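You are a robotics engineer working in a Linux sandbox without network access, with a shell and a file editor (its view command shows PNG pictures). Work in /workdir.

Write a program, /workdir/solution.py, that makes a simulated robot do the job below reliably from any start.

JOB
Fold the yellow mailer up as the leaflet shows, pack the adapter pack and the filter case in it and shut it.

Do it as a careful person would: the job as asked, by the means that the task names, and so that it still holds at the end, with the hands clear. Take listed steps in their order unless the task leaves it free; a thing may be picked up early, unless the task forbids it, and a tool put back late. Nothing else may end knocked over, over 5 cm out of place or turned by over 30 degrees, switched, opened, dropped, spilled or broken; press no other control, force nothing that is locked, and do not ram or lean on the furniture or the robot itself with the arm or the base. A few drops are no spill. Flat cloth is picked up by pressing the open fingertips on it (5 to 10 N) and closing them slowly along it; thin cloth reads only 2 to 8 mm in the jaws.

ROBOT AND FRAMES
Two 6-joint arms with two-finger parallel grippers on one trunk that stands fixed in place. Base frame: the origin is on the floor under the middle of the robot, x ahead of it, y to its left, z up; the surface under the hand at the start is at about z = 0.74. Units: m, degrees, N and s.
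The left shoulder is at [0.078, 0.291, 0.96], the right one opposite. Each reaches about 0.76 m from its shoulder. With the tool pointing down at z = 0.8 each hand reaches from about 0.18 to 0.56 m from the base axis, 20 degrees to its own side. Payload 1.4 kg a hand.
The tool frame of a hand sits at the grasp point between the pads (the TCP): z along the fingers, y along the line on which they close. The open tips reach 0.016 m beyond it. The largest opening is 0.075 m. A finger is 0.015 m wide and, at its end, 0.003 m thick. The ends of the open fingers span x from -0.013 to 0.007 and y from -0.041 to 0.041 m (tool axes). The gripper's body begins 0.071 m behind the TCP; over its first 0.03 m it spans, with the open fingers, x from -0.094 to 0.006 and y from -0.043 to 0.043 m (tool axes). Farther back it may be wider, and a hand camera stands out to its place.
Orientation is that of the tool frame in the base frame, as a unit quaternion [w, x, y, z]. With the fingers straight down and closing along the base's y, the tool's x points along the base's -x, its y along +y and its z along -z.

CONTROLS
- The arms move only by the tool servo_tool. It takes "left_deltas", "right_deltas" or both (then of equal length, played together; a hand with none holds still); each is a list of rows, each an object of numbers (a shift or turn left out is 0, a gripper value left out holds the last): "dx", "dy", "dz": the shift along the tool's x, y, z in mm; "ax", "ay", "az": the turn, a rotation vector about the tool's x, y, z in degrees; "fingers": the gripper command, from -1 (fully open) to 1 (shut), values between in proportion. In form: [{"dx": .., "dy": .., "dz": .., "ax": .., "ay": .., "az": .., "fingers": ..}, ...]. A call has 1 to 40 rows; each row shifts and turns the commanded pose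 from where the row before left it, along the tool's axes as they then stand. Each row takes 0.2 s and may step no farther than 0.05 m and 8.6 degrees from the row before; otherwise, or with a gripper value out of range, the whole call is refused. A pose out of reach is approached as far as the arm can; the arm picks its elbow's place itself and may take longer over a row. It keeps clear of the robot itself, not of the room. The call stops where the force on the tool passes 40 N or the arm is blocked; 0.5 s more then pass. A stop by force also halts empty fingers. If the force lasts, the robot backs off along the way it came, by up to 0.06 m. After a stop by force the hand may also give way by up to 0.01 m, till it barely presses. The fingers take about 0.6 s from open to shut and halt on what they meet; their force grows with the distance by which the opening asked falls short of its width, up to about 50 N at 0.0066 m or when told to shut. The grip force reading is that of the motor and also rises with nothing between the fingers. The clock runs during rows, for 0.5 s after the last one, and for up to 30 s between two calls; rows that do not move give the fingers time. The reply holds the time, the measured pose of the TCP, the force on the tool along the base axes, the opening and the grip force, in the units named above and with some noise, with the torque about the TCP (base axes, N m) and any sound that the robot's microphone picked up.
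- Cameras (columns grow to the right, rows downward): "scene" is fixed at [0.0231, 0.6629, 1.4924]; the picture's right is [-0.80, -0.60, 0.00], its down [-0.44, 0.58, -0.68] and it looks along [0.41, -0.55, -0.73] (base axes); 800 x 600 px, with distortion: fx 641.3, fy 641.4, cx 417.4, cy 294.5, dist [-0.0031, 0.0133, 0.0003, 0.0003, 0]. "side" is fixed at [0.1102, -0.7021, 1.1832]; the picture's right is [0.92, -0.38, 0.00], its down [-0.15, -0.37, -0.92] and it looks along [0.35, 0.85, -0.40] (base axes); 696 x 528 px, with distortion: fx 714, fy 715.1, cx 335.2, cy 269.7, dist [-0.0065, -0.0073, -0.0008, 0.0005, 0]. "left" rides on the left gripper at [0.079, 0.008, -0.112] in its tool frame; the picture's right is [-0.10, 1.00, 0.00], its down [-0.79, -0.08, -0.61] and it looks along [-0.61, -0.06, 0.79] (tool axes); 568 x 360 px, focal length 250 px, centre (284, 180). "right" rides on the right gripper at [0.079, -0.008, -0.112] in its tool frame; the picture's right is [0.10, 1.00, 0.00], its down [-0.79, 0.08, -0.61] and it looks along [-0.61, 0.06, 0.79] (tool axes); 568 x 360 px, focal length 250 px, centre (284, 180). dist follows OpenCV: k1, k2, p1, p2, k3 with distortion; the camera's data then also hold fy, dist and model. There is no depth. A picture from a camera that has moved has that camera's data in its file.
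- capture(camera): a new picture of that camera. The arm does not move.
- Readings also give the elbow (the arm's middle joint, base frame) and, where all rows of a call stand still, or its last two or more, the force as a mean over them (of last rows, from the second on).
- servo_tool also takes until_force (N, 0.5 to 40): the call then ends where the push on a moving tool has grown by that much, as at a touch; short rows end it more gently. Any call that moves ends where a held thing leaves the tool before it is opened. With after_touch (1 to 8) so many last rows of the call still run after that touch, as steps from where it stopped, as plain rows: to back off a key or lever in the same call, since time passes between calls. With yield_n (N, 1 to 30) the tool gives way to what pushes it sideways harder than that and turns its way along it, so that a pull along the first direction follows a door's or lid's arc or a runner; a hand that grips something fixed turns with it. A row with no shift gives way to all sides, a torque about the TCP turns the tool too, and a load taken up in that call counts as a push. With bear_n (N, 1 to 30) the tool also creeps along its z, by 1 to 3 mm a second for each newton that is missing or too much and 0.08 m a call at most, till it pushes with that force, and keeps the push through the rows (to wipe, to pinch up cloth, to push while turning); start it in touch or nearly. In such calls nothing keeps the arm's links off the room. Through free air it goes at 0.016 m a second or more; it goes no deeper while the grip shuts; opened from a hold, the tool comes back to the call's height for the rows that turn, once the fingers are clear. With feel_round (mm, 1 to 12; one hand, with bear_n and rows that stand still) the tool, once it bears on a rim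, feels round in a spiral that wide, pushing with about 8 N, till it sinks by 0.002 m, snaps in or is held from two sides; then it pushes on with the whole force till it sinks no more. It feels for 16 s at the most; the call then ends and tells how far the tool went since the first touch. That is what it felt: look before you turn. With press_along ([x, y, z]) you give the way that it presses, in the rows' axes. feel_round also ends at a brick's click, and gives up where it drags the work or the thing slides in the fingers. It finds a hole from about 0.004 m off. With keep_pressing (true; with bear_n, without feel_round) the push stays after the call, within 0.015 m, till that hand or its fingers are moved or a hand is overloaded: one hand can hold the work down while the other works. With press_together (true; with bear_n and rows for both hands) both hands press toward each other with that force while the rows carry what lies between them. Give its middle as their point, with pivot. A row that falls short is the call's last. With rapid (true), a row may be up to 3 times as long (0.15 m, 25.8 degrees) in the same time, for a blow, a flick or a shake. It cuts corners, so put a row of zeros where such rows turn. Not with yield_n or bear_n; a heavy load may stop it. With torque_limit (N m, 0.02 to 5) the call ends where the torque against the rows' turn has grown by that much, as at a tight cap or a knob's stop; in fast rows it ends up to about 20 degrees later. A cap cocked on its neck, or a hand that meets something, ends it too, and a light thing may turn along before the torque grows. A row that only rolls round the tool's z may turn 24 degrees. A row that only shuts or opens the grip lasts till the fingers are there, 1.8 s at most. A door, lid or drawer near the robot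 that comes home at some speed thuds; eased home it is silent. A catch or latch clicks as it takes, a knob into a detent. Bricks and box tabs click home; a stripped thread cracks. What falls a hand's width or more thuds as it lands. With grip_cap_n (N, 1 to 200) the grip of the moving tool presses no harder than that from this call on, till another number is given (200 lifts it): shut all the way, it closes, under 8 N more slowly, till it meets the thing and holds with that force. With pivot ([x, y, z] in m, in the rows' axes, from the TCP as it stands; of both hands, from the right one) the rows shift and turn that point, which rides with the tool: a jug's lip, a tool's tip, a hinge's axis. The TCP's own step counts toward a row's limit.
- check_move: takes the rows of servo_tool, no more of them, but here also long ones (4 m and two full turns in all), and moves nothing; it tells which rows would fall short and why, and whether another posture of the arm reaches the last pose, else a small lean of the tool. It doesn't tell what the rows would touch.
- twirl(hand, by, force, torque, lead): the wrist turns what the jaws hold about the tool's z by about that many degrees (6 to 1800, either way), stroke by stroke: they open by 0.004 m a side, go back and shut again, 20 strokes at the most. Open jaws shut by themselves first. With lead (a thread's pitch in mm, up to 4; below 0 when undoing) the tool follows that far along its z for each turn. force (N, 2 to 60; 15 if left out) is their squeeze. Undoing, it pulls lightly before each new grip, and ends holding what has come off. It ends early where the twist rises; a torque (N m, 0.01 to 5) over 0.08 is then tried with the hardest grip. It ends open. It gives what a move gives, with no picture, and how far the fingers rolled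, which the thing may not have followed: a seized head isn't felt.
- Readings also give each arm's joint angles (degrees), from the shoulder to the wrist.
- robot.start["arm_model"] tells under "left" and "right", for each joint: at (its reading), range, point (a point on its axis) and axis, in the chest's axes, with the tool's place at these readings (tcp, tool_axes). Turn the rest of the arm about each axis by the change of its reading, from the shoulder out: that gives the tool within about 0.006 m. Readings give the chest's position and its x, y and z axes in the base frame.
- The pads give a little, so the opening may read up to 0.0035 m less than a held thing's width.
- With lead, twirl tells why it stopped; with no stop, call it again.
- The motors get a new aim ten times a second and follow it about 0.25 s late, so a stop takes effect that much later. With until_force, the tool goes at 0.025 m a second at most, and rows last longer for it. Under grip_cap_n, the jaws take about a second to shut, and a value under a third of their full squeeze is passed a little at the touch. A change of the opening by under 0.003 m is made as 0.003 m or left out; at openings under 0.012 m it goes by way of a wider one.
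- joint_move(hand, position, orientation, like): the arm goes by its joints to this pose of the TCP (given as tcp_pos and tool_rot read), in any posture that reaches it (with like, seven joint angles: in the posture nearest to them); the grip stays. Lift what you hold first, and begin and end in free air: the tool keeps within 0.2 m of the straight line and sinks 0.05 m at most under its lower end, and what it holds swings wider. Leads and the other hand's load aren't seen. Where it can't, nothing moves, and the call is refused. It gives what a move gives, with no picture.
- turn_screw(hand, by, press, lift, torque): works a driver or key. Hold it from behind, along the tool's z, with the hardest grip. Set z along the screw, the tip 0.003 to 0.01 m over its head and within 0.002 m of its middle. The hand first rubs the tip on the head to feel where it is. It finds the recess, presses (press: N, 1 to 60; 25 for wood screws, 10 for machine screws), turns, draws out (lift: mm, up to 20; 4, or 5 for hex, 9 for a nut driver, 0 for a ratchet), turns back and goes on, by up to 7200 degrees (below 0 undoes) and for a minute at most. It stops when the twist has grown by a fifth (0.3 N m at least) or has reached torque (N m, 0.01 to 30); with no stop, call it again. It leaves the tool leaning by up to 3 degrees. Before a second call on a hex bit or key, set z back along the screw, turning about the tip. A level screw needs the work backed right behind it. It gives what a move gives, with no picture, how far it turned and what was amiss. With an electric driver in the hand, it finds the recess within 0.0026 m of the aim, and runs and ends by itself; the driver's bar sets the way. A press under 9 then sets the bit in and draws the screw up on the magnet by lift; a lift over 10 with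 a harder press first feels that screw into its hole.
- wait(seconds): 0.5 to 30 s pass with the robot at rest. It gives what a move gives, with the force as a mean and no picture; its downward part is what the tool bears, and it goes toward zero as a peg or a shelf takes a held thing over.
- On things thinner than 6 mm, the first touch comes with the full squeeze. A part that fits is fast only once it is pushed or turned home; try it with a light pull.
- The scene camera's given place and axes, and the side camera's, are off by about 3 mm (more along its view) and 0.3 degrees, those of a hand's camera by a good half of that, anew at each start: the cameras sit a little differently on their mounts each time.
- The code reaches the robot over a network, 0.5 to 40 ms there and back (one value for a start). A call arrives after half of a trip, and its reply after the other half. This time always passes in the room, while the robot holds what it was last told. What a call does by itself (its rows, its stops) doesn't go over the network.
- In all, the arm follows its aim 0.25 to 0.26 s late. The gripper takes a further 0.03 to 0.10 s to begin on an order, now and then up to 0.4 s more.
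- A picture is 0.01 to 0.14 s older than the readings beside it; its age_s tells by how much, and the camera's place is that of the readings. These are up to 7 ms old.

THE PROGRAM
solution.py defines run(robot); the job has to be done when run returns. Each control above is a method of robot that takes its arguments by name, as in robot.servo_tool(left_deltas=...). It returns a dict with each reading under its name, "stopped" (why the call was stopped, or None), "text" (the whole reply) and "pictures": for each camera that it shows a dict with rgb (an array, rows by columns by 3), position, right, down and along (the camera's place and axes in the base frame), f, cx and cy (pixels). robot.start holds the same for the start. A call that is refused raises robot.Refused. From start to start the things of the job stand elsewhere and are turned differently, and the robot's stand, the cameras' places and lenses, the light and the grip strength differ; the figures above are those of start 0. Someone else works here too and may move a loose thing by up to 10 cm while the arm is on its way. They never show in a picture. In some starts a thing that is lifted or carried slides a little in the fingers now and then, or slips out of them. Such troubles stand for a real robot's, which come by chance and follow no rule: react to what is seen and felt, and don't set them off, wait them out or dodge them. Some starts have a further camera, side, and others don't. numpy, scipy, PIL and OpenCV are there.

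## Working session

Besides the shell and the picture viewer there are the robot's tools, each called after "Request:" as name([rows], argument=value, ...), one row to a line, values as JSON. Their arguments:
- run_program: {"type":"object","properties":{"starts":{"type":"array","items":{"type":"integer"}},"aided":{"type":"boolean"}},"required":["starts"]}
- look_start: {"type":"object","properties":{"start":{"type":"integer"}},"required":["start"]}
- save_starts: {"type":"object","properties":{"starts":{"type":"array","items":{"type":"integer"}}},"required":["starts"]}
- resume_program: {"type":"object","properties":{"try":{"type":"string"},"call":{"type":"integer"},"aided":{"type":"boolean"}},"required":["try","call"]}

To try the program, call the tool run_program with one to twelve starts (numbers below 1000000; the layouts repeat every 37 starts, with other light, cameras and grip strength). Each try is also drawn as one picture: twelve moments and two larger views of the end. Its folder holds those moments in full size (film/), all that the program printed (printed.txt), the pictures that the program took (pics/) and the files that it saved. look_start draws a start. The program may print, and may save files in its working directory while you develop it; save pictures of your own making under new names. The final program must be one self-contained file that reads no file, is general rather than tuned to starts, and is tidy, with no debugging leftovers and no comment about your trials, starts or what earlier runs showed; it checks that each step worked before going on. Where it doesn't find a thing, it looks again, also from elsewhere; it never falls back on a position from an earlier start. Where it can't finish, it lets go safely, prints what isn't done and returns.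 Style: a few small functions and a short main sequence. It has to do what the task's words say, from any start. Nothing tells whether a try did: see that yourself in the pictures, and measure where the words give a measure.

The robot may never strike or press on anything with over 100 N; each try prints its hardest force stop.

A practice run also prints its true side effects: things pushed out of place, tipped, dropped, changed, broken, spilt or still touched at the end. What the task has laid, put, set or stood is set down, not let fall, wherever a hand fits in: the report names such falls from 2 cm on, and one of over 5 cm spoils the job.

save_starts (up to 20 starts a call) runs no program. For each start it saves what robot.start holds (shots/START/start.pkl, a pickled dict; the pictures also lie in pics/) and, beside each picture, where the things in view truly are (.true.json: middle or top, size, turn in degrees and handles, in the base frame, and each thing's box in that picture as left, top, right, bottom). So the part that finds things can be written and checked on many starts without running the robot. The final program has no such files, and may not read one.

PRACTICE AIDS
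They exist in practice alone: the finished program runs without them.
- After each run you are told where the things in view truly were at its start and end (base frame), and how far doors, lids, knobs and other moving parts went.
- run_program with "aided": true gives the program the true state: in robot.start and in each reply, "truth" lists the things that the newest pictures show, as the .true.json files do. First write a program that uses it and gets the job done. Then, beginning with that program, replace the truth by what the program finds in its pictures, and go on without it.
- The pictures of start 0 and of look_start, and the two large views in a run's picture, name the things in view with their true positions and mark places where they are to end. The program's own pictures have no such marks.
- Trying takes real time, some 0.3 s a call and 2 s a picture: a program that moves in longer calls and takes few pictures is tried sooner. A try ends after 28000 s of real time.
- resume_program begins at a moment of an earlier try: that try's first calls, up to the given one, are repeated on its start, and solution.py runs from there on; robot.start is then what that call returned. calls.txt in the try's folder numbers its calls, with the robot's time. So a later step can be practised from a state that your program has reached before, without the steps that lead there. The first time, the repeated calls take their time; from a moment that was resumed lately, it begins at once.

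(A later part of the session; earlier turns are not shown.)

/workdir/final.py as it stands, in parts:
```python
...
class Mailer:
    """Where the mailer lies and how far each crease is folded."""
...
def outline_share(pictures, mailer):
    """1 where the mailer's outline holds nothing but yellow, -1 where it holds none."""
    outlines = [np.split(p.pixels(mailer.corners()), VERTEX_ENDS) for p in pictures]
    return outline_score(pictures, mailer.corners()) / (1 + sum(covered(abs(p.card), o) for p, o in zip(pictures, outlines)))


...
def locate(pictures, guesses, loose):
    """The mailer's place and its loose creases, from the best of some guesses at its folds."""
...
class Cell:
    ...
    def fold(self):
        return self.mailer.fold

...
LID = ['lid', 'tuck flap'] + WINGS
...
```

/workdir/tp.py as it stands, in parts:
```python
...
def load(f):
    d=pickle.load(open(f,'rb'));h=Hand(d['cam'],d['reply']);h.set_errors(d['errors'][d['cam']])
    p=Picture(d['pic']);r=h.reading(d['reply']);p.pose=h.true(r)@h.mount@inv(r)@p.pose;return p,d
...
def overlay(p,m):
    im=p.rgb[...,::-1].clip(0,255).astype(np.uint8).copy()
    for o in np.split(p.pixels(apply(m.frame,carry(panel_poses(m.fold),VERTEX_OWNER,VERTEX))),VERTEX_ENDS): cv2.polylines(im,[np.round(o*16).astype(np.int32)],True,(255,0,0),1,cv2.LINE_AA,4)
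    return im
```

```bash
cd /workdir; cat src/g_pack.py; cat tp.py; cat sub.py
```

```text
# ---------------------------------------------------------------- the goods

# name: length, width and height, and the place across the mailer where it goes
GOODS = {'adapter pack': ((72, 52, 18), 35), 'filter case': ((56, 56, 17), -35)}
GOODS_VIEWS = [at(430, 330, 240, -90, 0, 0, OPEN), at(430, 170, 240, -90, 0, 0, OPEN), at(340, 250, 240, -20, 0, 0, OPEN),
               at(500, 300, 200, -70, 0, 0, OPEN), at(360, 390, 240, -90, 0, 0, OPEN), at(380, 60, 260, -90, 0, 0, OPEN)]
GRASP, UPRIGHT = at(3, 0, 9, 0, 33, 0, OPEN), at(0, 0, 9, 0, -8, 0, OPEN)
BESIDE_BOX = changed(GRASP, y=155, z=85, gap=0)
# the room that the open fingers, the gripper's body and the camera take, in the tool's frame
HAND_PARTS = np.array([[(-18, -46, -71), (12, 46, 20)], [(-100, -48, -230), (12, 48, -66)], [(0, -35, -140), (105, 35, -85)]])


def good_corners(name):
    length, width, height = GOODS[name][0]
    return grid((-length / 2, length / 2), (-width / 2, width / 2), (3.5, 3.5 + height))


def colour_patches(picture, name):
    """Convex outlines of what has the pack's red or the case's blue; the grey table is the measure of the light."""
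    pixel = picture.pixels(grid(range(250, 650, 10), range(-400, 400, 10), [TABLE]))
    colours = np.stack([sample(c, pixel) for c in cv2.split(picture.rgb)], -1)[sample(picture.unhidden, pixel, 0) > 0.99]
    r, g, b = np.moveaxis(picture.rgb / np.median(colours[np.ptp(colours, axis=1) < 0.3 * colours.max(1)], 0), -1, 0)
    tint = np.sqrt(r / (g + 0.04) * (r - g > 3 * abs(g - b))) if name == 'adapter pack' else b / (np.maximum(r, g) + 0.025)
    vivid = np.float32(tint > 1.06)[::2, ::2].copy()
    for level in (0.85, 1.08, 1.17, 1.3):
        mask = cv2.morphologyEx(np.uint8(tint > level), cv2.MORPH_OPEN, np.ones((2, 2)))
        mask = cv2.morphologyEx(mask, cv2.MORPH_CLOSE, np.ones((7, 7)))
        for contour in cv2.findContours(mask, cv2.RETR_LIST, cv2.CHAIN_APPROX_SIMPLE)[0]:
            hull = np.float32(cv2.convexHull(contour)[:, 0]) - 0.5
            if 300 < cv2.contourArea(hull) < min(20000, 40 * covered(vivid, [hull])):
                yield hull


def see_good(picture, name):
    """The place where a patch of the good's colour, size and shape lies in the picture; or None."""
    def overlap(place):
        outline = cv2.convexHull(np.float32(picture.pixels(apply(on_table(*place), shape))))
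        shared = cv2.intersectConvexConvex(patch, outline)[0]
        return shared / (cv2.contourArea(patch) + cv2.contourArea(outline) - shared)

    shapes = [good_corners(name)] + ([grid((-25.5, 25.5), (-25.5, 25.5), [20.5])] if name == 'filter case' else [])
    best, found = 0.78, None
    for patch in colour_patches(picture, name):
        for shape in shapes:
            x, y = picture.on_plane(cv2.minAreaRect(patch)[0], TABLE + shape[:, 2].mean())
            if 180 < x < 780 and abs(y) < 560:
                place = climb(overlap, grid([x], [y], range(0, 180, 20)), [6, 6, 12], 5)
                if overlap(place) > best:
                    best, found = overlap(place), place
    return found


def see_packed(cell, name):
    """Look into the mailer: the place of this good if it is there, or None."""
    view = at(-20, 10, 130, -90, -8, 0, OPEN)
    park(cell, cell.right)
    cell.move({cell.left: [changed(view, x=-40, y=110)] + [view] * 3})
    place = see_good(cell.look(cell.left), name)
    cell.move({cell.left: [changed(view, x=-40, y=110), FAR_VIEW]})
    return place if place is not None and (abs(apply(inv(cell.mailer.frame), (*place[:2], TABLE))) < (55, 85, 1)).all() else None


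def find_good(cell, name):
    for view in GOODS_VIEWS:
        cell.move({cell.right: [view] * 3}, frame=WORLD)
        place = see_good(cell.look(cell.right), name)
        if place is not None:
            return place
    raise Failed(f'the {name} is not to be found')


def awkwardness(cell, frame, stop):
    """How far the right hand must lean to reach this stop, and how far it comes too near the robot or the mailer."""
    T = frame @ tool_pose(stop * cell.right.mirror)
    reached = forward(-1, within_reach(-1, T, TIP))
    nearest = apply(reached, grid([-20, 100], (-30, 30), (-71, -135)))[:, 0].min()
    card = apply(inv(reached) @ cell.mailer.frame, cell.mailer.rim())[:, None]
    touched = ((card > HAND_PARTS[:, 0]) & (card < HAND_PARTS[:, 1])).all(2).sum()
    return np.linalg.norm(rotvec(T[:3, :3].T @ reached[:3, :3])) + max(175 - nearest, 0) + 4 * np.sqrt(touched)


def best_grasp(cell, name, place):
    """The easiest way to take a good: one of its frames that look alike, and the leaning or the upright stop."""
    def cost(grasp):
        frame, stop = grasp
        return awkwardness(cell, frame, stop) + 12 * (stop is UPRIGHT) + 0.02 * abs(wrap(place_of(frame)[2] - 25))

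    frames = [on_table(*place[:2], place[2] + a) for a in range(0, 360, 180 if name == 'adapter pack' else 90)]
    for frame, stop in sorted(((frame, stop) for frame in frames for stop in (GRASP, UPRIGHT)), key=cost):
        if cost((frame, stop)) < 60 and cell.can_reach(cell.right, [above(stop, 130), stop], frame):
            return frame, stop
    raise Failed(f'there is no getting at the {name}')


def holds(cell, name):
    return abs(cell.gap(cell.right) - GOODS[name][0][1]) < 6


def grip(cell, name, frame, stop):
    cell.move({cell.right: [above(stop, 35), stop, stop]}, speed=100, frame=frame)
    cell.move({cell.right: [changed(stop, gap=0)] * 5}, frame=frame, grip_cap_n=25)
    if not holds(cell, name):
        raise Failed(f'the {name} is not in the fingers')
    return frame, changed(stop, gap=0)


def pick(cell, name):
    """Find a good, look again from close by and grip it. Gives its frame and the stop."""
    hand, place = cell.right, find_good(cell, name)
    for _ in range(4):
        frame, stop = best_grasp(cell, name, place)
        view = behind(changed(stop, pitch=min(stop[4], 10)), 100)
        cell.move({hand: [above(view, 30)] + [view] * 3}, frame=frame)
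        seen = see_good(cell.look(hand), name)
        still = seen is not None and np.linalg.norm((seen - place)[:2]) < 15 and abs(wrap(seen[2] - place[2], 90)) < 12
        place = find_good(cell, name) if seen is None else seen
        if still:
            return grip(cell, name, on_table(*place[:2], place_of(frame)[2] + wrap(place[2] - place_of(frame)[2], 90)), stop)
    raise Failed(f'the {name} does not keep its place')


def set_down(cell, frame, stop, height):
    cell.move({cell.right: [above(stop, height), stop, stop]}, speed=80, frame=frame)
    cell.move({cell.right: [changed(stop, gap=OPEN)] * 3 + [changed(above(stop, 110), gap=OPEN)]}, frame=frame, may_slip=True)


def turn_good(cell, frame, stop):
    """Set the good down again, turned and if need be shifted so that the leaning hand can take it."""
    def cost(step):
        turned = on_table(*step + (*frame[:2, 3], 0))
        return (awkwardness(cell, turned, GRASP) + awkwardness(cell, turned, UPRIGHT)
                + 0.15 * np.linalg.norm(step[:2]) + 0.02 * abs(step[2] - 80))

    step = min(grid((-25, 0, 25), (-50, -25, 0), range(-10, 111, 30)), key=cost)
    cell.move({cell.right: [above(stop, 4)]}, speed=60, frame=frame)
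    set_down(cell, on_table(*step + (*frame[:2, 3], 0)), stop, 4)


def set_in(cell, name):
    """Lower the good in the hand to its place in the mailer, tilted so that the hand clears the side wall."""
    hand, ((_, width, _), y) = cell.right, GOODS[name]
    down = carried(changed(GRASP, x=5, y=-y, z=13, gap=0), about((5, -y, 13), X, -y / 3))
    cell.move({hand: [above(down, 72), above(down, 45)]})
    if not holds(cell, name) or cell.tip(hand)[2] > down[2] + 53:
        raise Failed(f'the {name} does not go in')
    cell.move({hand: [down, down]}, speed=80)
    loose = changed(down, gap=width + 9)
    cell.move({hand: [loose] * 3}, may_slip=True)
    cell.move({hand: [loose, changed(loose, x=-10, z=95), changed(BESIDE_BOX, x=-30, z=120, gap=OPEN)]}, may_slip=True)


def bring(cell, name):
    """Take a good from the table to the mailer. If that fails while it is held, put it back."""
    hand = cell.right
    for _ in range(3):
        frame, stop = pick(cell, name)
        if stop[4] == GRASP[4]:
            break
        turn_good(cell, frame, stop)
    else:
        raise Failed(f'the {name} lies awkwardly')
    way_in = [changed(BESIDE_BOX, y=max(cell.tip(hand)[1], 200), z=40), changed(BESIDE_BOX, z=40)]
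    try:
        cell.move({hand: [above(stop, 30)]}, frame=frame)
        cell.move({hand: way_in})
        survey(cell, hands=[cell.left])
        if not in_place(cell, 3):
            raise Failed('the mailer has shifted')
        cell.move({hand: [BESIDE_BOX]})
        set_in(cell, name)
    except Failed:
        if holds(cell, name):
            cell.move({hand: [changed(cell.tip(hand), z=BESIDE_BOX[2], gap=0), BESIDE_BOX] + way_in[::-1]}, may_slip=True)
            set_down(cell, frame, stop, 30)
        raise


def set_straight(cell, name, place):
    """Lift a good that lies in the mailer, but in the way of the lid's flaps, and set it in again."""
    askew = wrap(place[2] - place_of(cell.mailer.frame)[2], 180 if name == 'adapter pack' else 90)
    if abs(askew) > 35:
        raise Failed(f'the {name} lies crosswise in the mailer')
    frame, stop = on_table(*place[:2], place_of(cell.mailer.frame)[2] + askew), changed(GRASP, gap=GOODS[name][0][1] + 14)
    cell.move({cell.right: [changed(stop, x=-20, y=150, z=100)]})
    cell.move({cell.right: [above(stop, 80)]}, frame=frame)
    cell.move({cell.right: [above(grip(cell, name, frame, stop)[1], 30)]}, speed=80, frame=frame)
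    set_in(cell, name)


def pack(cell, name):
    if cell.inside[name] is None:
        bring(cell, name)
    else:
        set_straight(cell, name, cell.inside[name])


def is_packed(cell, name):
    """Look whether the good lies in the mailer, clear of where the lid's flaps will go."""
    place = cell.inside[name] = see_packed(cell, name)
    if place is None:
        return False
    x, y, _ = apply(inv(cell.mailer.frame) @ on_table(*place), good_corners(name)).T
    return x.min() > -48 and x.max() < 62 and abs(y).max() < 76
import glob,pickle,time,re
from final import *
np.set_printoptions(precision=1,suppress=True,linewidth=220)
SHORT={n:''.join(w[0] for w in n.split()) for n in NAMES[1:]};SHORT['lid']='lid'
LONG={v:k for k,v in SHORT.items()}
def load(f):
    d=pickle.load(open(f,'rb'));h=Hand(d['cam'],d['reply']);h.set_errors(d['errors'][d['cam']])
    p=Picture(d['pic']);r=h.reading(d['reply']);p.pose=h.true(r)@h.mount@inv(r)@p.pose;return p,d
def pairs(pat='runs/*/pic*.pkl'):
    fs=sorted(glob.glob(pat))
    for f in fs:
        n=int(re.search(r'pic(\d+)',f)[1]);g=f.replace(f'pic{n:03d}',f'pic{n+1:03d}')
        if g in fs:
            (a,da),(b,db)=load(f),load(g)
            if da['cam']=='left' and db['cam']=='right': yield f,[a,b],db
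def true_mailer(d):
    t=d['truth'];m=t['yellow mailer']
    return Mailer(on_table(m['centre'][0]*1000,m['centre'][1]*1000,m['yaw']+90),{n:t[n]['now'] if n in t else 0. for n in NAMES[1:]})
def names(s): return [LONG[kk] for k in s.split() for kk in ([k] if k in LONG else ['l'+k,'r'+k])]
def overlay(p,m):
    im=p.rgb[...,::-1].clip(0,255).astype(np.uint8).copy()
    for o in np.split(p.pixels(apply(m.frame,carry(panel_poses(m.fold),VERTEX_OWNER,VERTEX))),VERTEX_ENDS): cv2.polylines(im,[np.round(o*16).astype(np.int32)],True,(255,0,0),1,cv2.LINE_AA,4)
    return im
def sub(f,a,b):
    s=open('/workdir/src/'+f).read();assert s.count(a)==1,(f,a,s.count(a));open('/workdir/src/'+f,'w').write(s.replace(a,b))
```

```bash
cd /workdir; for s in 24 1 36 12 7 9 14 29 35 5; do echo "== $s"; awk '/ACT shut the lid/{p=1} p' runs/078_start$s/log.txt | grep -E "seen|ACT|MARK" | cut -c1-200; done
```

```text
== 24
ACT shut the lid 1
  seen 0.38 0.82 [406.7 138.5   9.4] [-5.3 -1.5  0.4] lid=91/91 tf=83/88 llw=71/89 rlw=79/90
MARK (6, 'shut the lid') call 301 t=662.2 real=1506
MARK (7, 'shut') call 301 t=662.2 real=1506
== 1
ACT shut the lid 1
  seen 0.37 0.91 [409.8 138.7   9.1] [-4.2  2.7  0.1] lid=92/91 tf=84/88 llw=71/89 rlw=79/90
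MARK (6, 'shut the lid') call 305 t=653.8 real=1436
MARK (7, 'shut') call 305 t=653.8 real=1436
== 36
ACT shut the lid 1
  seen 0.42 0.83 [412.5 142.6   7. ] [-3.5 -3.4 -0. ] lid=90/91 tf=122/88 llw=68/89 rlw=96/93
MARK (6, 'shut the lid') call 296 t=645.4 real=1460
MARK (7, 'shut') call 296 t=645.4 real=1460
== 12
ACT shut the lid 1
  seen 0.48 0.80 [417.4 131.   10.5] [-0.6 -1.   0.5] lid=93/91 tf=84/88 llw=97/94 rlw=73/91
MARK (6, 'shut the lid') call 286 t=619.3 real=1353
MARK (7, 'shut') call 286 t=619.3 real=1353
== 7
ACT shut the lid 1
  seen 0.40 0.90 [405.  136.4   7.6] [ 8.  -5.6 -1.4] lid=91/91 tf=83/88 llw=69/89 rlw=91/90
MARK (6, 'shut the lid') call 305 t=650.5 real=1540
MARK (7, 'shut') call 305 t=650.5 real=1540
== 9
ACT shut the lid 1
  seen 0.40 0.84 [407.  137.8  12.5] [-3.  -0.2  0.5] lid=92/91 tf=84/88 llw=65/88 rlw=95/92
MARK (6, 'shut the lid') call 307 t=663.9 real=1496
MARK (7, 'shut') call 307 t=663.9 real=1496
== 14
ACT shut the lid 1
  seen 0.44 0.89 [407.5 146.4  10.4] [-2.5  2.4 -0.6] lid=90/91 tf=122/88 llw=95/93 rlw=66/94
MARK (6, 'shut the lid') call 404 t=869.7 real=1884
MARK (7, 'shut') call 404 t=869.7 real=1884
== 29
ACT shut the lid 1
  seen 0.36 0.68 [404.3 142.   10.4] [ 9.3 -6.  -0.6] lid=57/91 tf=89/88 llw=80/90 rlw=112/94
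ACT shut the lid 2
  seen 0.38 0.68 [404.1 142.2  10.3] [ 9.1 -5.8 -0.7] lid=57/91 tf=89/88 llw=80/90 rlw=111/94
ACT shut the lid 3
  seen 0.34 0.67 [404.4 142.6  10.6] [ 8.4 -5.4 -0.4] lid=57/91 tf=89/88 llw=80/90 rlw=111/94
== 35
ACT shut the lid 1
  seen 0.38 0.68 [404.1 140.    8.8] [-7.9 -1.  -0.2] lid=57/91 tf=88/88 llw=82/89 rlw=112/93
ACT shut the lid 2
  seen 0.41 0.68 [404.3 140.1   8.8] [-7.7 -0.9 -0.2] lid=57/91 tf=90/88 llw=82/89 rlw=112/93
ACT shut the lid 3
  seen 0.43 0.68 [404.7 140.6   9.1] [-7.3 -0.4  0.1] lid=57/91 tf=89/88 llw=82/89 rlw=112/93
== 5
ACT shut the lid 1
  seen 0.41 0.68 [403.1 156.3  14.5] [-3.9  4.3  0.5] lid=57/91 tf=91/88 llw=82/88 rlw=110/89
ACT shut the lid 2
  seen 0.41 0.68 [403.4 156.2  14.3] [-3.6  4.2  0.3] lid=57/91 tf=91/88 llw=82/88 rlw=110/89
ACT shut the lid 3
  seen 0.41 0.68 [403.5 156.2  14.5] [-3.5  4.2  0.5] lid=57/91 tf=90/88 llw=82/88 rlw=110/89
```

```bash
cd /workdir; awk '/ACT shut the lid 1/{p=1} p' runs/078_start29/log.txt | cut -c1-220 | head -60; ls runs/078_start29 runs/078_start29/film
```

```text
ACT shut the lid 1
295 shut_lid:1398 L[51,-43,201][-2,1,0]w48F[-8,3,-3] R[72,110,47][-2,0,1]w0F[2,2,1]   
296 shut_lid:1400 R[64,59,45][-1,-1,-1]w0F[10,5,-3]   
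297 shut_lid:1401 L[48,-43,164][-6,1,1]w48F[-1,0,5]  lid=0 tf=110 M=(392,149,12,1,0) 
298 shut_lid:1402 L[40,-44,161][-4,0,0]w30F[2,-2,4]  lid=2 tf=117 M=(393,149,12,0,0) 
299 shut_lid:1405 L[-1,-42,143][3,0,4]w30F[3,-3,5]  bw=91 lid=25 tf=118 
300 shut_lid:1405 L[-18,-41,124][2,1,4]w30F[2,-3,4]  lid=41 
301 shut_lid:1405 L[-30,-41,97][-1,0,0]w34F[0,1,2]  lid=60 tf=114 M=(394,149,12,0,0) ada=(387,184,752,103,0) fil=(407,117,751,102,0) 
302 shut_lid:1405 L[-32,-41,80][-2,1,0]w35F[-3,-1,4]  lid=72 tf=106 M=(398,150,12,0,0) ada=(390,185,752,102,0) fil=(410,118,751,101,0) 
303 shut_lid:1407 L[-38,-42,75][5,1,3]w32F[-3,5,2]  lid=78 tf=100 M=(397,149,11,0,0) 
304 shut_lid:1407 L[-44,-41,72][5,0,3]w42F[-2,1,4]  lid=83 tf=96 ada=(390,185,752,101,0) fil=(409,117,751,101,0) 
305 shut_lid:1407 L[-49,-41,63][6,0,2]w55F[-1,0,3]  fw=89 lid=91 tf=89 M=(396,149,11,0,0) ada=(389,184,752,101,0) fil=(408,116,751,101,0) 
306 shut_lid:1407 L[-50,-40,62][8,-2,3]w55F[2,-1,7]  tf=88 M=(395,148,11,0,0) 
307 shut_lid:1408 wait  
308 shut_lid:1410 L[-50,-43,144][0,1,-1]w55F[2,-1,-1] R[76,140,69][0,0,-1]w0F[-9,-1,2]   
309 survey:754 L[-56,170,168][-1,0,-2]w0F[0,0,-1] R[-56,170,169][-1,0,0]w0F[2,2,-1]   
310 survey:755 capture  
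311 survey:755 capture  
  seen 0.36 0.68 [404.3 142.   10.4] [ 9.3 -6.  -0.6] lid=57/91 tf=89/88 llw=80/90 rlw=112/94
ACT shut the lid 2
312 shut_lid:1398 L[-38,-40,211][-4,2,-3]w48F[-2,4,-2] R[75,110,46][1,0,0]w0F[0,0,0]   
313 shut_lid:1400 R[65,61,45][0,1,-1]w0F[-8,-3,0]   
314 shut_lid:1401 L[-20,-41,110][-1,2,0]w48F[-3,3,0]   
315 shut_lid:1402 L[-26,-42,104][-1,1,-1]w32F[1,0,2]   
316 shut_lid:1405 L[-30,-41,96][-1,1,-1]w32F[1,-1,1]   
317 shut_lid:1405 L[-31,-41,78][-1,1,-1]w35F[-2,2,2]   
318 shut_lid:1407 L[-44,-42,72][-1,1,0]w35F[-2,0,3]   
319 shut_lid:1407 L[-50,-41,69][0,1,0]w42F[0,0,2]   
320 shut_lid:1407 L[-54,-41,63][1,1,1]w54F[-3,1,5]   
321 shut_lid:1407 L[-55,-40,62][3,-2,3]w54F[-2,0,9]   
322 shut_lid:1408 wait  
323 shut_lid:1410 L[-52,-44,143][-1,0,-2]w54F[-2,2,-2] R[75,140,68][-1,0,-2]w0F[10,2,-4]   
324 survey:754 L[-56,169,171][-1,-1,1]w0F[1,0,0] R[-55,170,171][0,0,1]w0F[2,3,0]   
325 survey:755 capture  
326 survey:755 capture  
  seen 0.38 0.68 [404.1 142.2  10.3] [ 9.1 -5.8 -0.7] lid=57/91 tf=89/88 llw=80/90 rlw=111/94
ACT shut the lid 3
327 shut_lid:1398 L[-35,-41,212][-2,1,-1]w48F[-2,4,-2] R[74,111,46][0,1,0]w0F[-4,-1,1]   
328 shut_lid:1400 R[65,61,45][0,1,-1]w0F[4,2,-2]   
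329 shut_lid:1401 L[-20,-42,110][-1,1,0]w48F[-2,1,0]   
330 shut_lid:1402 L[-25,-43,104][0,0,-1]w32F[1,-1,1]   
331 shut_lid:1405 L[-30,-41,97][-1,1,0]w32F[-1,2,2]   
332 shut_lid:1405 L[-32,-41,80][-2,1,0]w36F[0,0,2]   
333 shut_lid:1407 L[-44,-42,73][-1,1,1]w32F[-3,2,0]   
334 shut_lid:1407 L[-50,-41,70][-1,1,1]w43F[-3,2,1]   
335 shut_lid:1407 L[-55,-40,63][0,1,1]w54F[-2,1,4]   
336 shut_lid:1407 L[-55,-40,62][3,-1,3]w54F[0,-2,9]   
337 shut_lid:1408 wait M=(396,148,11,0,0) 
338 shut_lid:1410 L[-51,-45,145][0,-1,0]w54F[0,0,-2] R[76,141,68][0,1,-2]w0F[8,2,-3]   
339 survey:754 L[-56,170,169][-1,0,-1]w0F[2,0,0] R[-55,170,170][0,0,0]w0F[0,-1,-1]   
340 survey:755 capture  
341 survey:755 capture  
  seen 0.34 0.67 [404.4 142.6  10.6] [ 8.4 -5.4 -0.4] lid=57/91 tf=89/88 llw=80/90 rlw=111/94
shut the lid x3
runs/078_start29:
calls.txt
film
film.png
log.txt
pic002.pkl
pic003.pkl
pic006.pkl
pic008.pkl
pic010.pkl
pic012.pkl
pic014.pkl
pic017.pkl
pic019.pkl
pic021.pkl
pic023.pkl
pic025.pkl
pic031.pkl
pic032.pkl
pic037.pkl
pic038.pkl
pic043.pkl
pic044.pkl
pic050.pkl
pic051.pkl
pic054.pkl
pic056.pkl
pic058.pkl
pic060.pkl
pic062.pkl
pic065.pkl
pic067.pkl
pic069.pkl
pic071.pkl
pic073.pkl
pic081.pkl
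pic082.pkl
pic091.pkl
pic092.pkl
pic100.pkl
pic101.pkl
pic122.pkl
pic123.pkl
pic136.pkl
pic137.pkl
pic153.pkl
pic154.pkl
pic172.pkl
pic173.pkl
pic192.pkl
pic193.pkl
pic201.pkl
pic202.pkl
pic205.pkl
pic208.pkl
pic210.pkl
pic213.pkl
pic219.pkl
pic226.pkl
pic227.pkl
pic230.pkl
pic234.pkl
pic237.pkl
pic239.pkl
pic242.pkl
pic248.pkl
pic255.pkl
pic256.pkl
pic259.pkl
pic269.pkl
pic270.pkl
pic281.pkl
pic282.pkl
pic293.pkl
pic294.pkl
pic310.pkl
pic311.pkl
pic325.pkl
pic326.pkl
pic340.pkl
pic341.pkl
pics
printed.txt
solution.py

runs/078_start29/film:
00_0s.png
01_22s.png
02_66s.png
03_90s.png
04_116s.png
05_148s.png
06_224s.png
07_294s.png
08_365s.png
09_454s.png
10_629s.png
11_740s.png
```

```bash
cd /workdir; cat > t_lid.py <<'E'
from tp import *
import sys
ims=[]
for s,n in((29,310),(24,300)):
    P=[];
    for k in(0,1):
        p,d=load(f'runs/078_start{s}/pic{n+k:03d}.pkl');P.append(p)
    m=Mailer(d['frame'],d['fold'])
    print(d['fold'])
    r,sh=locate(P,[m],LID);print(s,sh,outline_share(P,r),{k:r.fold[k] for k in LID})
    ims.append(np.hstack([overlay(p,r) for p in P]))
cv2.imwrite('v/lid1.png',np.vstack(ims))
E
ls runs/078_start24/*.pkl | tail -2; python t_lid.py
```

```text
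runs/078_start24/pic300.pkl
runs/078_start24/pic301.pkl
{'front wall': 90, 'back wall': 90, 'lid': 90, 'tuck flap': 90, 'left front ear': 90, 'left back ear': 90, 'left outer wall': np.float64(93.0), 'left wall top': 82, 'left inner wall': 98, 'left lid wing': np.float64(91.0), 'right front ear': 90, 'right back ear': 90, 'right outer wall': np.float64(93.0), 'right wall top': 82, 'right inner wall': 98, 'right lid wing': np.float64(95.0)}
29 0.35586734693877553 0.6811020441140826 {'lid': np.float64(57.0), 'tuck flap': np.float64(89.0), 'left lid wing': np.float64(80.0), 'right lid wing': np.float64(112.0)}
{'front wall': 90, 'back wall': 90, 'lid': 90, 'tuck flap': 90, 'left front ear': 90, 'left back ear': 90, 'left outer wall': np.float64(93.0), 'left wall top': 82, 'left inner wall': 98, 'left lid wing': np.float64(86.0), 'right front ear': 90, 'right back ear': 90, 'right outer wall': np.float64(93.0), 'right wall top': 82, 'right inner wall': 98, 'right lid wing': np.float64(91.0)}
24 0.3804347826086957 0.8172930307650911 {'lid': np.float64(91.0), 'tuck flap': np.float64(83.0), 'left lid wing': np.float64(71.0), 'right lid wing': np.float64(79.0)}
```

View /workdir/v/lid1.png

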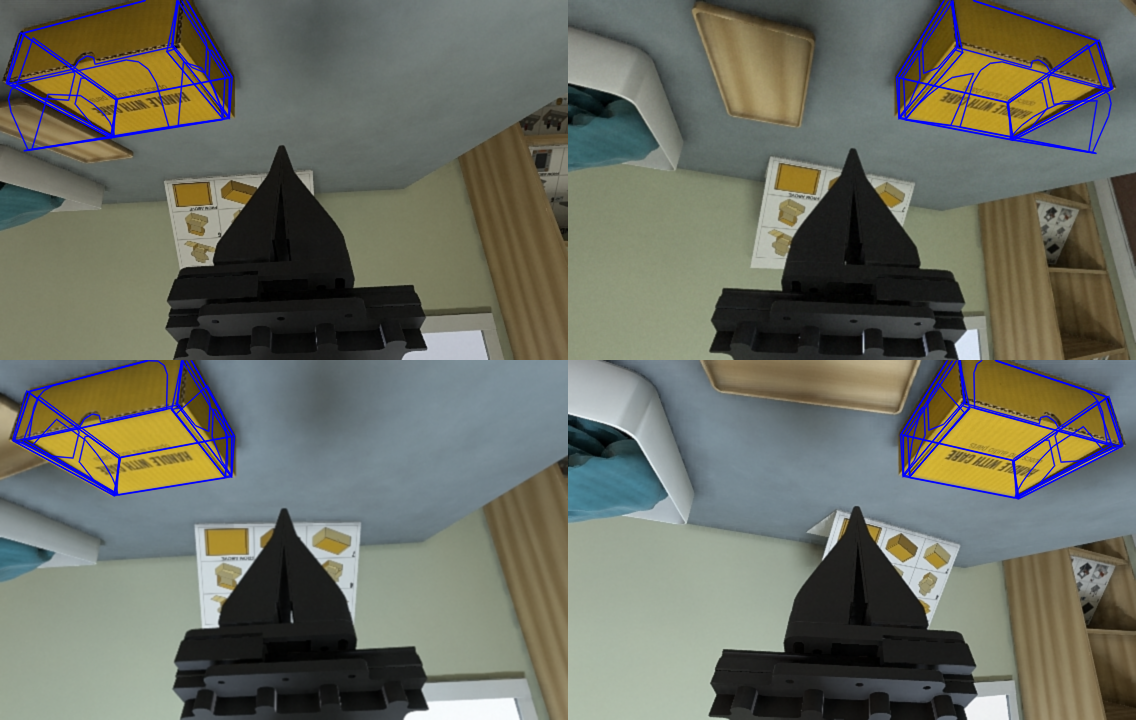

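```bash
cd /workdir; cat t_loc.py; for s in 5 9; do echo == $s; grep -nE "lwt=|liw=" runs/078_start$s/log.txt | grep -v seen | cut -c1-200; done
```

```text
from tp import *
import final,sys
if len(sys.argv)>1: final.C,final.B,final.PR,final.W=eval(sys.argv[1])
rng=np.random.default_rng(0);E=[]
for f,P,d in pairs():
    if f[5:8] in('045','058','060','042','046') or f[5:8]+f[-7:-4]=='048063': continue
    T=true_mailer(d);box=T.fold['left inner wall']>60
    loose=names('lid lw tf') if box else names('fw bw fe be lid lw') if T.fold['back wall']>10 else names('fw fe')
    fold={**T.fold,**{n:T.fold[n]+rng.normal()*(4 if SHORT[n] in('lid','fw','bw') else 10) for n in loose}}
    c=place_of(T.frame)+rng.normal(size=3)*[50,50,10]
    t=time.time();m=match_outline(P,Mailer(T.frame,fold),c+grid(range(-120,121,40),range(-120,121,40),[-20,0,20]))
    m.frame=fit(P,m,[8,8,1,.5,.5,3],dict.fromkeys(loose,8),(14,9,6,4,2))[0].frame
    m=match_creases(P,m,loose)
    m2,share=fit(P,m,[3,3,1,.5,.5,1],dict.fromkeys(loose,2),(3,2,2));t1=time.time()-t
    E+=[(m.fold[n]-T.fold[n],m2.fold[n]-T.fold[n]) for n in loose]
    if len(sys.argv)<3: print(f[5:8],f[-7:-4],place_of(m2.frame)-place_of(T.frame),round(share,2),round(t1,1),' '.join(f'{SHORT[n]}{T.fold[n]:.0f}:{m.fold[n]-T.fold[n]:+.0f}/{m2.fold[n]-T.fold[n]:+.0f}' for n in loose))
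E=np.abs(E);print(len(E),(E>3).sum(0),(E>6).sum(0),(E>15).sum(0))
== 5
166:141 tip_up_by_front:1057 L[3,191,27][3,4,-3]w0F[3,5,-4]  lbe=83 low=3 lwt=1 liw=1 M=(393,138,12,51,2) 
167:142 tip_up_by_front:1058 L[2,190,12][2,3,-3]w0F[-1,1,2] R[-61,39,32][-4,4,3]w2F[-3,-6,6]  fw=91 bw=89 low=11 lwt=7 liw=7 M=(392,143,13,2,1) 
169:144 roll_side:1087 L[-12,89,100][1,2,-2]w0F[0,0,1]  bw=87 lfe=89 lbe=89 low=86 lwt=6 liw=6 
170:145 roll_side:1091 L[4,77,67][3,2,0]w57F[3,4,-1]  lfe=90 lbe=90 low=90 lwt=36 liw=12 M=(392,143,13,0,0) 
171:146 roll_side:1091 L[-7,78,53][2,-3,6]w39F[0,-1,3]  lbe=89 low=89 lwt=84 liw=10 
172:147 roll_side:1091 L[-2,73,38][4,-2,2]w28F[-2,-1,4]  lbe=90 low=90 lwt=99 liw=43 
173:148 roll_side:1092 L[2,75,17][2,0,0]w30F[0,0,2]  lbe=89 low=89 lwt=92 liw=68 
174:149 roll_side:1094 L[2,87,18][2,-3,-1]w8F[5,-2,0]  fw=90 lbe=90 low=90 lwt=71 liw=109 M=(393,147,14,1,0) 
175:150 roll_side:1096 L[-1,88,13][23,-13,10]w10F[3,-3,8]  bw=88 lwt=81 liw=100 M=(393,147,14,0,0) click, click
176:151 fold_side:1110 L[-1,87,15][-1,2,-2]w26F[-2,1,0]  liw=98 M=(393,149,14,0,0) 
187:159 tip_up_by_side:1071 L[-2,87,15][-2,1,-2]w8F[-2,-2,1]  lwt=82 M=(392,151,14,1,0) 
194:166 roll_side:1091 R[0,78,56][11,-4,13]w32F[5,2,3]  lwt=83 rwt=77 riw=10 M=(397,152,15,0,0) 
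201:173 fold_side:1110 L[0,87,16][0,2,-1]w26F[-1,-1,-2]  bw=89 liw=97 M=(395,153,14,0,0) 
294:243 survey:754 L[-48,173,170][-1,1,0]w0F[-2,0,0] R[-63,168,170][-1,0,0]w0F[1,3,0]  liw=96 
336:275 shut_lid:1405 L[-5,-44,134][15,-2,14]w30F[4,-1,7]  lid=30 tf=127 lwt=92 llw=84 fil=(411,119,751,104,0) 
337:276 shut_lid:1405 L[-3,-45,127][27,-4,30]w35F[1,3,17]  lid=31 tf=136 lwt=95 
347:285 survey:754 L[-51,170,169][0,-1,-1]w0F[-1,0,-1] R[-59,169,169][0,1,-1]w0F[2,2,1]  liw=86 
364:300 survey:754 L[-48,171,169][0,-1,-1]w0F[2,0,1] R[-65,168,171][-2,0,1]w0F[1,0,-1]  liw=85 
== 9
173:144 tip_up_by_front:1058 L[2,193,15][2,6,-1]w0F[0,2,1] R[-56,37,30][1,2,1]w2F[-4,-7,3]  fw=90 bw=89 low=11 lwt=7 liw=7 M=(391,175,7,1,0) 
175:146 roll_side:1087 L[-14,88,102][-1,2,0]w0F[3,4,-3]  lfe=89 lbe=89 low=87 lwt=6 liw=6 
176:147 roll_side:1091 L[4,77,68][3,3,2]w56F[3,5,-1]  lfe=90 lbe=90 low=90 lwt=36 liw=12 
177:148 roll_side:1091 L[-8,78,53][1,-2,6]w39F[2,3,1]  bw=88 lfe=89 lbe=89 low=88 lwt=82 liw=10 M=(391,175,7,0,0) 
178:149 roll_side:1091 L[-3,76,40][4,1,3]w28F[-4,2,4]  lfe=90 lbe=90 low=90 lwt=99 liw=41 
179:150 roll_side:1092 L[2,76,19][2,1,2]w28F[-3,1,6]  liw=58 
180:151 roll_side:1094 L[2,87,21][2,-3,2]w9F[3,-2,1]  lwt=71 liw=109 M=(391,175,7,1,0) 
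181:152 roll_side:1096 L[0,86,16][27,-10,14]w10F[0,-3,12]  lwt=80 liw=100 M=(391,175,7,0,0) click, click
182:153 fold_side:1110 L[-1,85,17][-1,0,0]w26F[0,1,-3]  lwt=81 liw=98 M=(391,176,7,1,0) 
193:161 tip_up_by_side:1071 L[-3,87,16][-3,1,-1]w9F[2,0,1]  bw=89 lwt=82 liw=99 M=(390,178,7,1,0) 
196:164 tip_up_by_side:1074 L[0,85,16][0,0,1]w9F[-2,3,6] R[0,192,15][0,4,-1]w0F[-2,-2,1]  lwt=83 liw=98 row=14 rwt=8 riw=8 M=(394,178,7,1,0) 
207:175 fold_side:1110 L[-1,86,17][-1,1,0]w26F[0,0,0]  liw=96 M=(394,177,7,0,0) 
366:296 shut_lid:1405 L[-4,-43,136][16,-1,16]w30F[-1,4,9]  lid=30 tf=127 lwt=91 
367:297 shut_lid:1405 L[-2,-45,129][27,-3,32]w35F[1,3,17]  lid=31 tf=137 lwt=95 llw=84 
375:305 survey:754 L[-55,170,170][0,0,0]w0F[-1,1,2] R[-55,172,170][0,2,0]w0F[2,2,1]  liw=85 
```

```bash
cd /workdir; cut -c1-200 runs/078_start31/log.txt | sed -n '22,75p'; cut -c1-200 runs/078_start15/log.txt
```

```text
22 sight_blank:725 R[-5,123,131][-1,0,1]w0F[0,-1,2]   
23 sight_blank:726 capture  
24 sight_blank:725 R[-20,106,130][-1,0,0]w0F[0,1,0]   
25 sight_blank:726 capture  
  solved 3.3 [5, 5] [315.5 264.3  34.2] [318. 261.  34.]
ACT slide the mailer within reach 1
26 park:652 R[-195,331,200][0,1,0]w0F[2,1,-1]   
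27 drag:842 L[1,1,11][1,1,1]w0F[0,-1,2]   
28 drag:843 L[52,-48,2][-1,2,0]w0F[-4,0,1]  M=(323,260,34,0,0) 
29 drag:846 L[51,-47,71][-2,0,-2]w0F[0,0,-4]   
30 survey:754 L[21,122,148][-1,1,-2]w75F[0,1,-2] R[-78,120,150][-1,1,0]w75F[-2,-2,0]   
31 survey:755 capture  
32 survey:755 capture  
  seen 0.67 0.92 [320.8 261.8  34.8] [-2.2  1.8  0.8] 
ACT slide the mailer within reach 2
33 park:652 R[-202,325,200][0,0,0]w75F[0,-1,0]   
34 drag:842 L[0,0,12][0,0,1]w0F[-2,0,2]   
35 drag:843 L[51,-44,3][0,-1,1]w0F[-1,0,1]  M=(328,260,34,0,0) 
36 drag:846 L[51,-44,72][0,0,-1]w0F[4,-2,-2]   
37 survey:754 L[23,122,149][0,1,-1]w75F[1,2,-1] R[-80,118,150][-2,-1,0]w75F[-3,-4,0]   
38 survey:755 capture  
39 survey:755 capture  
  seen 0.70 0.92 [325.9 261.8  35.1] [-2.1  1.8  1.1] 
ACT slide the mailer within reach 3
40 drag:842 L[14,94,11][0,0,0]w0F[-1,1,2] R[-17,93,11][-2,-1,1]w0F[-3,-4,1]   
41 drag:843 L[84,56,2][-4,4,0]w0F[-4,0,3] R[-65,66,1][24,3,8]w0F[2,-4,8]  M=(291,260,29,0,0) 
42 drag:846 L[83,57,71][-1,0,-2]w0F[0,1,-3] R[-66,66,68][-1,0,-2]w0F[5,10,-1]  M=(291,260,29,1,0) 
43 survey:754 L[-7,118,150][0,1,0]w75F[2,2,0] R[-8,143,150][-1,0,0]w75F[3,3,0]   
44 survey:755 capture  
45 survey:755 capture  
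  seen 0.88 0.92 [289.3 263.   29.5] [-1.7  3.   0.5] 
ACT slide the mailer within reach 4
46 park:652 R[-146,357,200][-1,-1,0]w75F[-7,-3,-2]   
47 drag:842 L[0,0,11][0,0,1]w0F[-1,0,3]   
48 drag:843 L[85,-56,3][0,0,0]w0F[-2,0,0]  M=(297,259,29,1,0) 
49 drag:846 L[85,-55,73][0,1,0]w0F[-1,0,-2]   
50 survey:754 L[12,124,150][0,1,0]w75F[0,0,-1] R[-68,125,150][-2,0,0]w75F[0,-1,2]   
51 survey:755 capture  
52 survey:755 capture  
  seen 0.81 0.92 [295.3 261.6  30. ] [-1.7  2.6  1. ] 
ACT slide the mailer within reach 5
53 park:652 R[-153,353,200][-1,0,0]w75F[3,2,1]   
54 drag:842 L[0,-1,10][0,-1,0]w0F[1,1,3]   
55 drag:843 L[81,-52,3][1,-1,1]w0F[-2,0,2]  M=(299,259,29,1,0) 
56 drag:846 L[80,-51,72][0,1,-1]w0F[-2,-1,-3]   
57 survey:754 L[13,124,150][0,1,0]w75F[3,2,0] R[-68,125,150][-1,0,0]w75F[-3,-2,0]   
58 survey:755 capture  
59 survey:755 capture  
  seen 0.83 0.92 [297.2 261.4  30.1] [-1.8  2.4  1.1] 
ACT slide the mailer within reach 6
60 park:652 R[-155,352,200][0,0,0]w75F[0,0,0]   
61 drag:842 L[0,-1,11][0,-1,0]w0F[0,1,2]   
62 drag:843 L[78,-51,3][0,0,1]w0F[-3,1,2]  M=(300,259,29,1,0) 
63 drag:846 L[78,-50,73][0,0,0]w0F[0,-1,-3]   
1 find_blank:693 L[319,400,250][-1,0,0]w75F[-1,0,-1] R[319,400,251][-1,0,1]w75F[1,0,0]  M=(417,52,-56,0,0) ada=(485,-379,753,-107,0) fil=(399,-352,752,-107,0) goo=(442,-366,746,-107,0) 
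2 find_blank:694 capture  
3 find_blank:694 capture  
4 find_blank:693 L[350,303,249][-1,0,-1]w75F[3,1,1] R[-367,49,250][1,0,0]w75F[0,0,-1]   
5 find_blank:694 capture  
6 find_blank:694 capture  
7 find_blank:695 capture  
8 find_blank:695 capture  
9 find_blank:693 L[-355,104,250][-1,0,0]w75F[3,1,1] R[316,332,250][0,0,-1]w75F[3,-1,1]   
10 find_blank:694 capture  
11 find_blank:694 capture  
12 find_blank:695 capture  
13 find_blank:695 capture  
```

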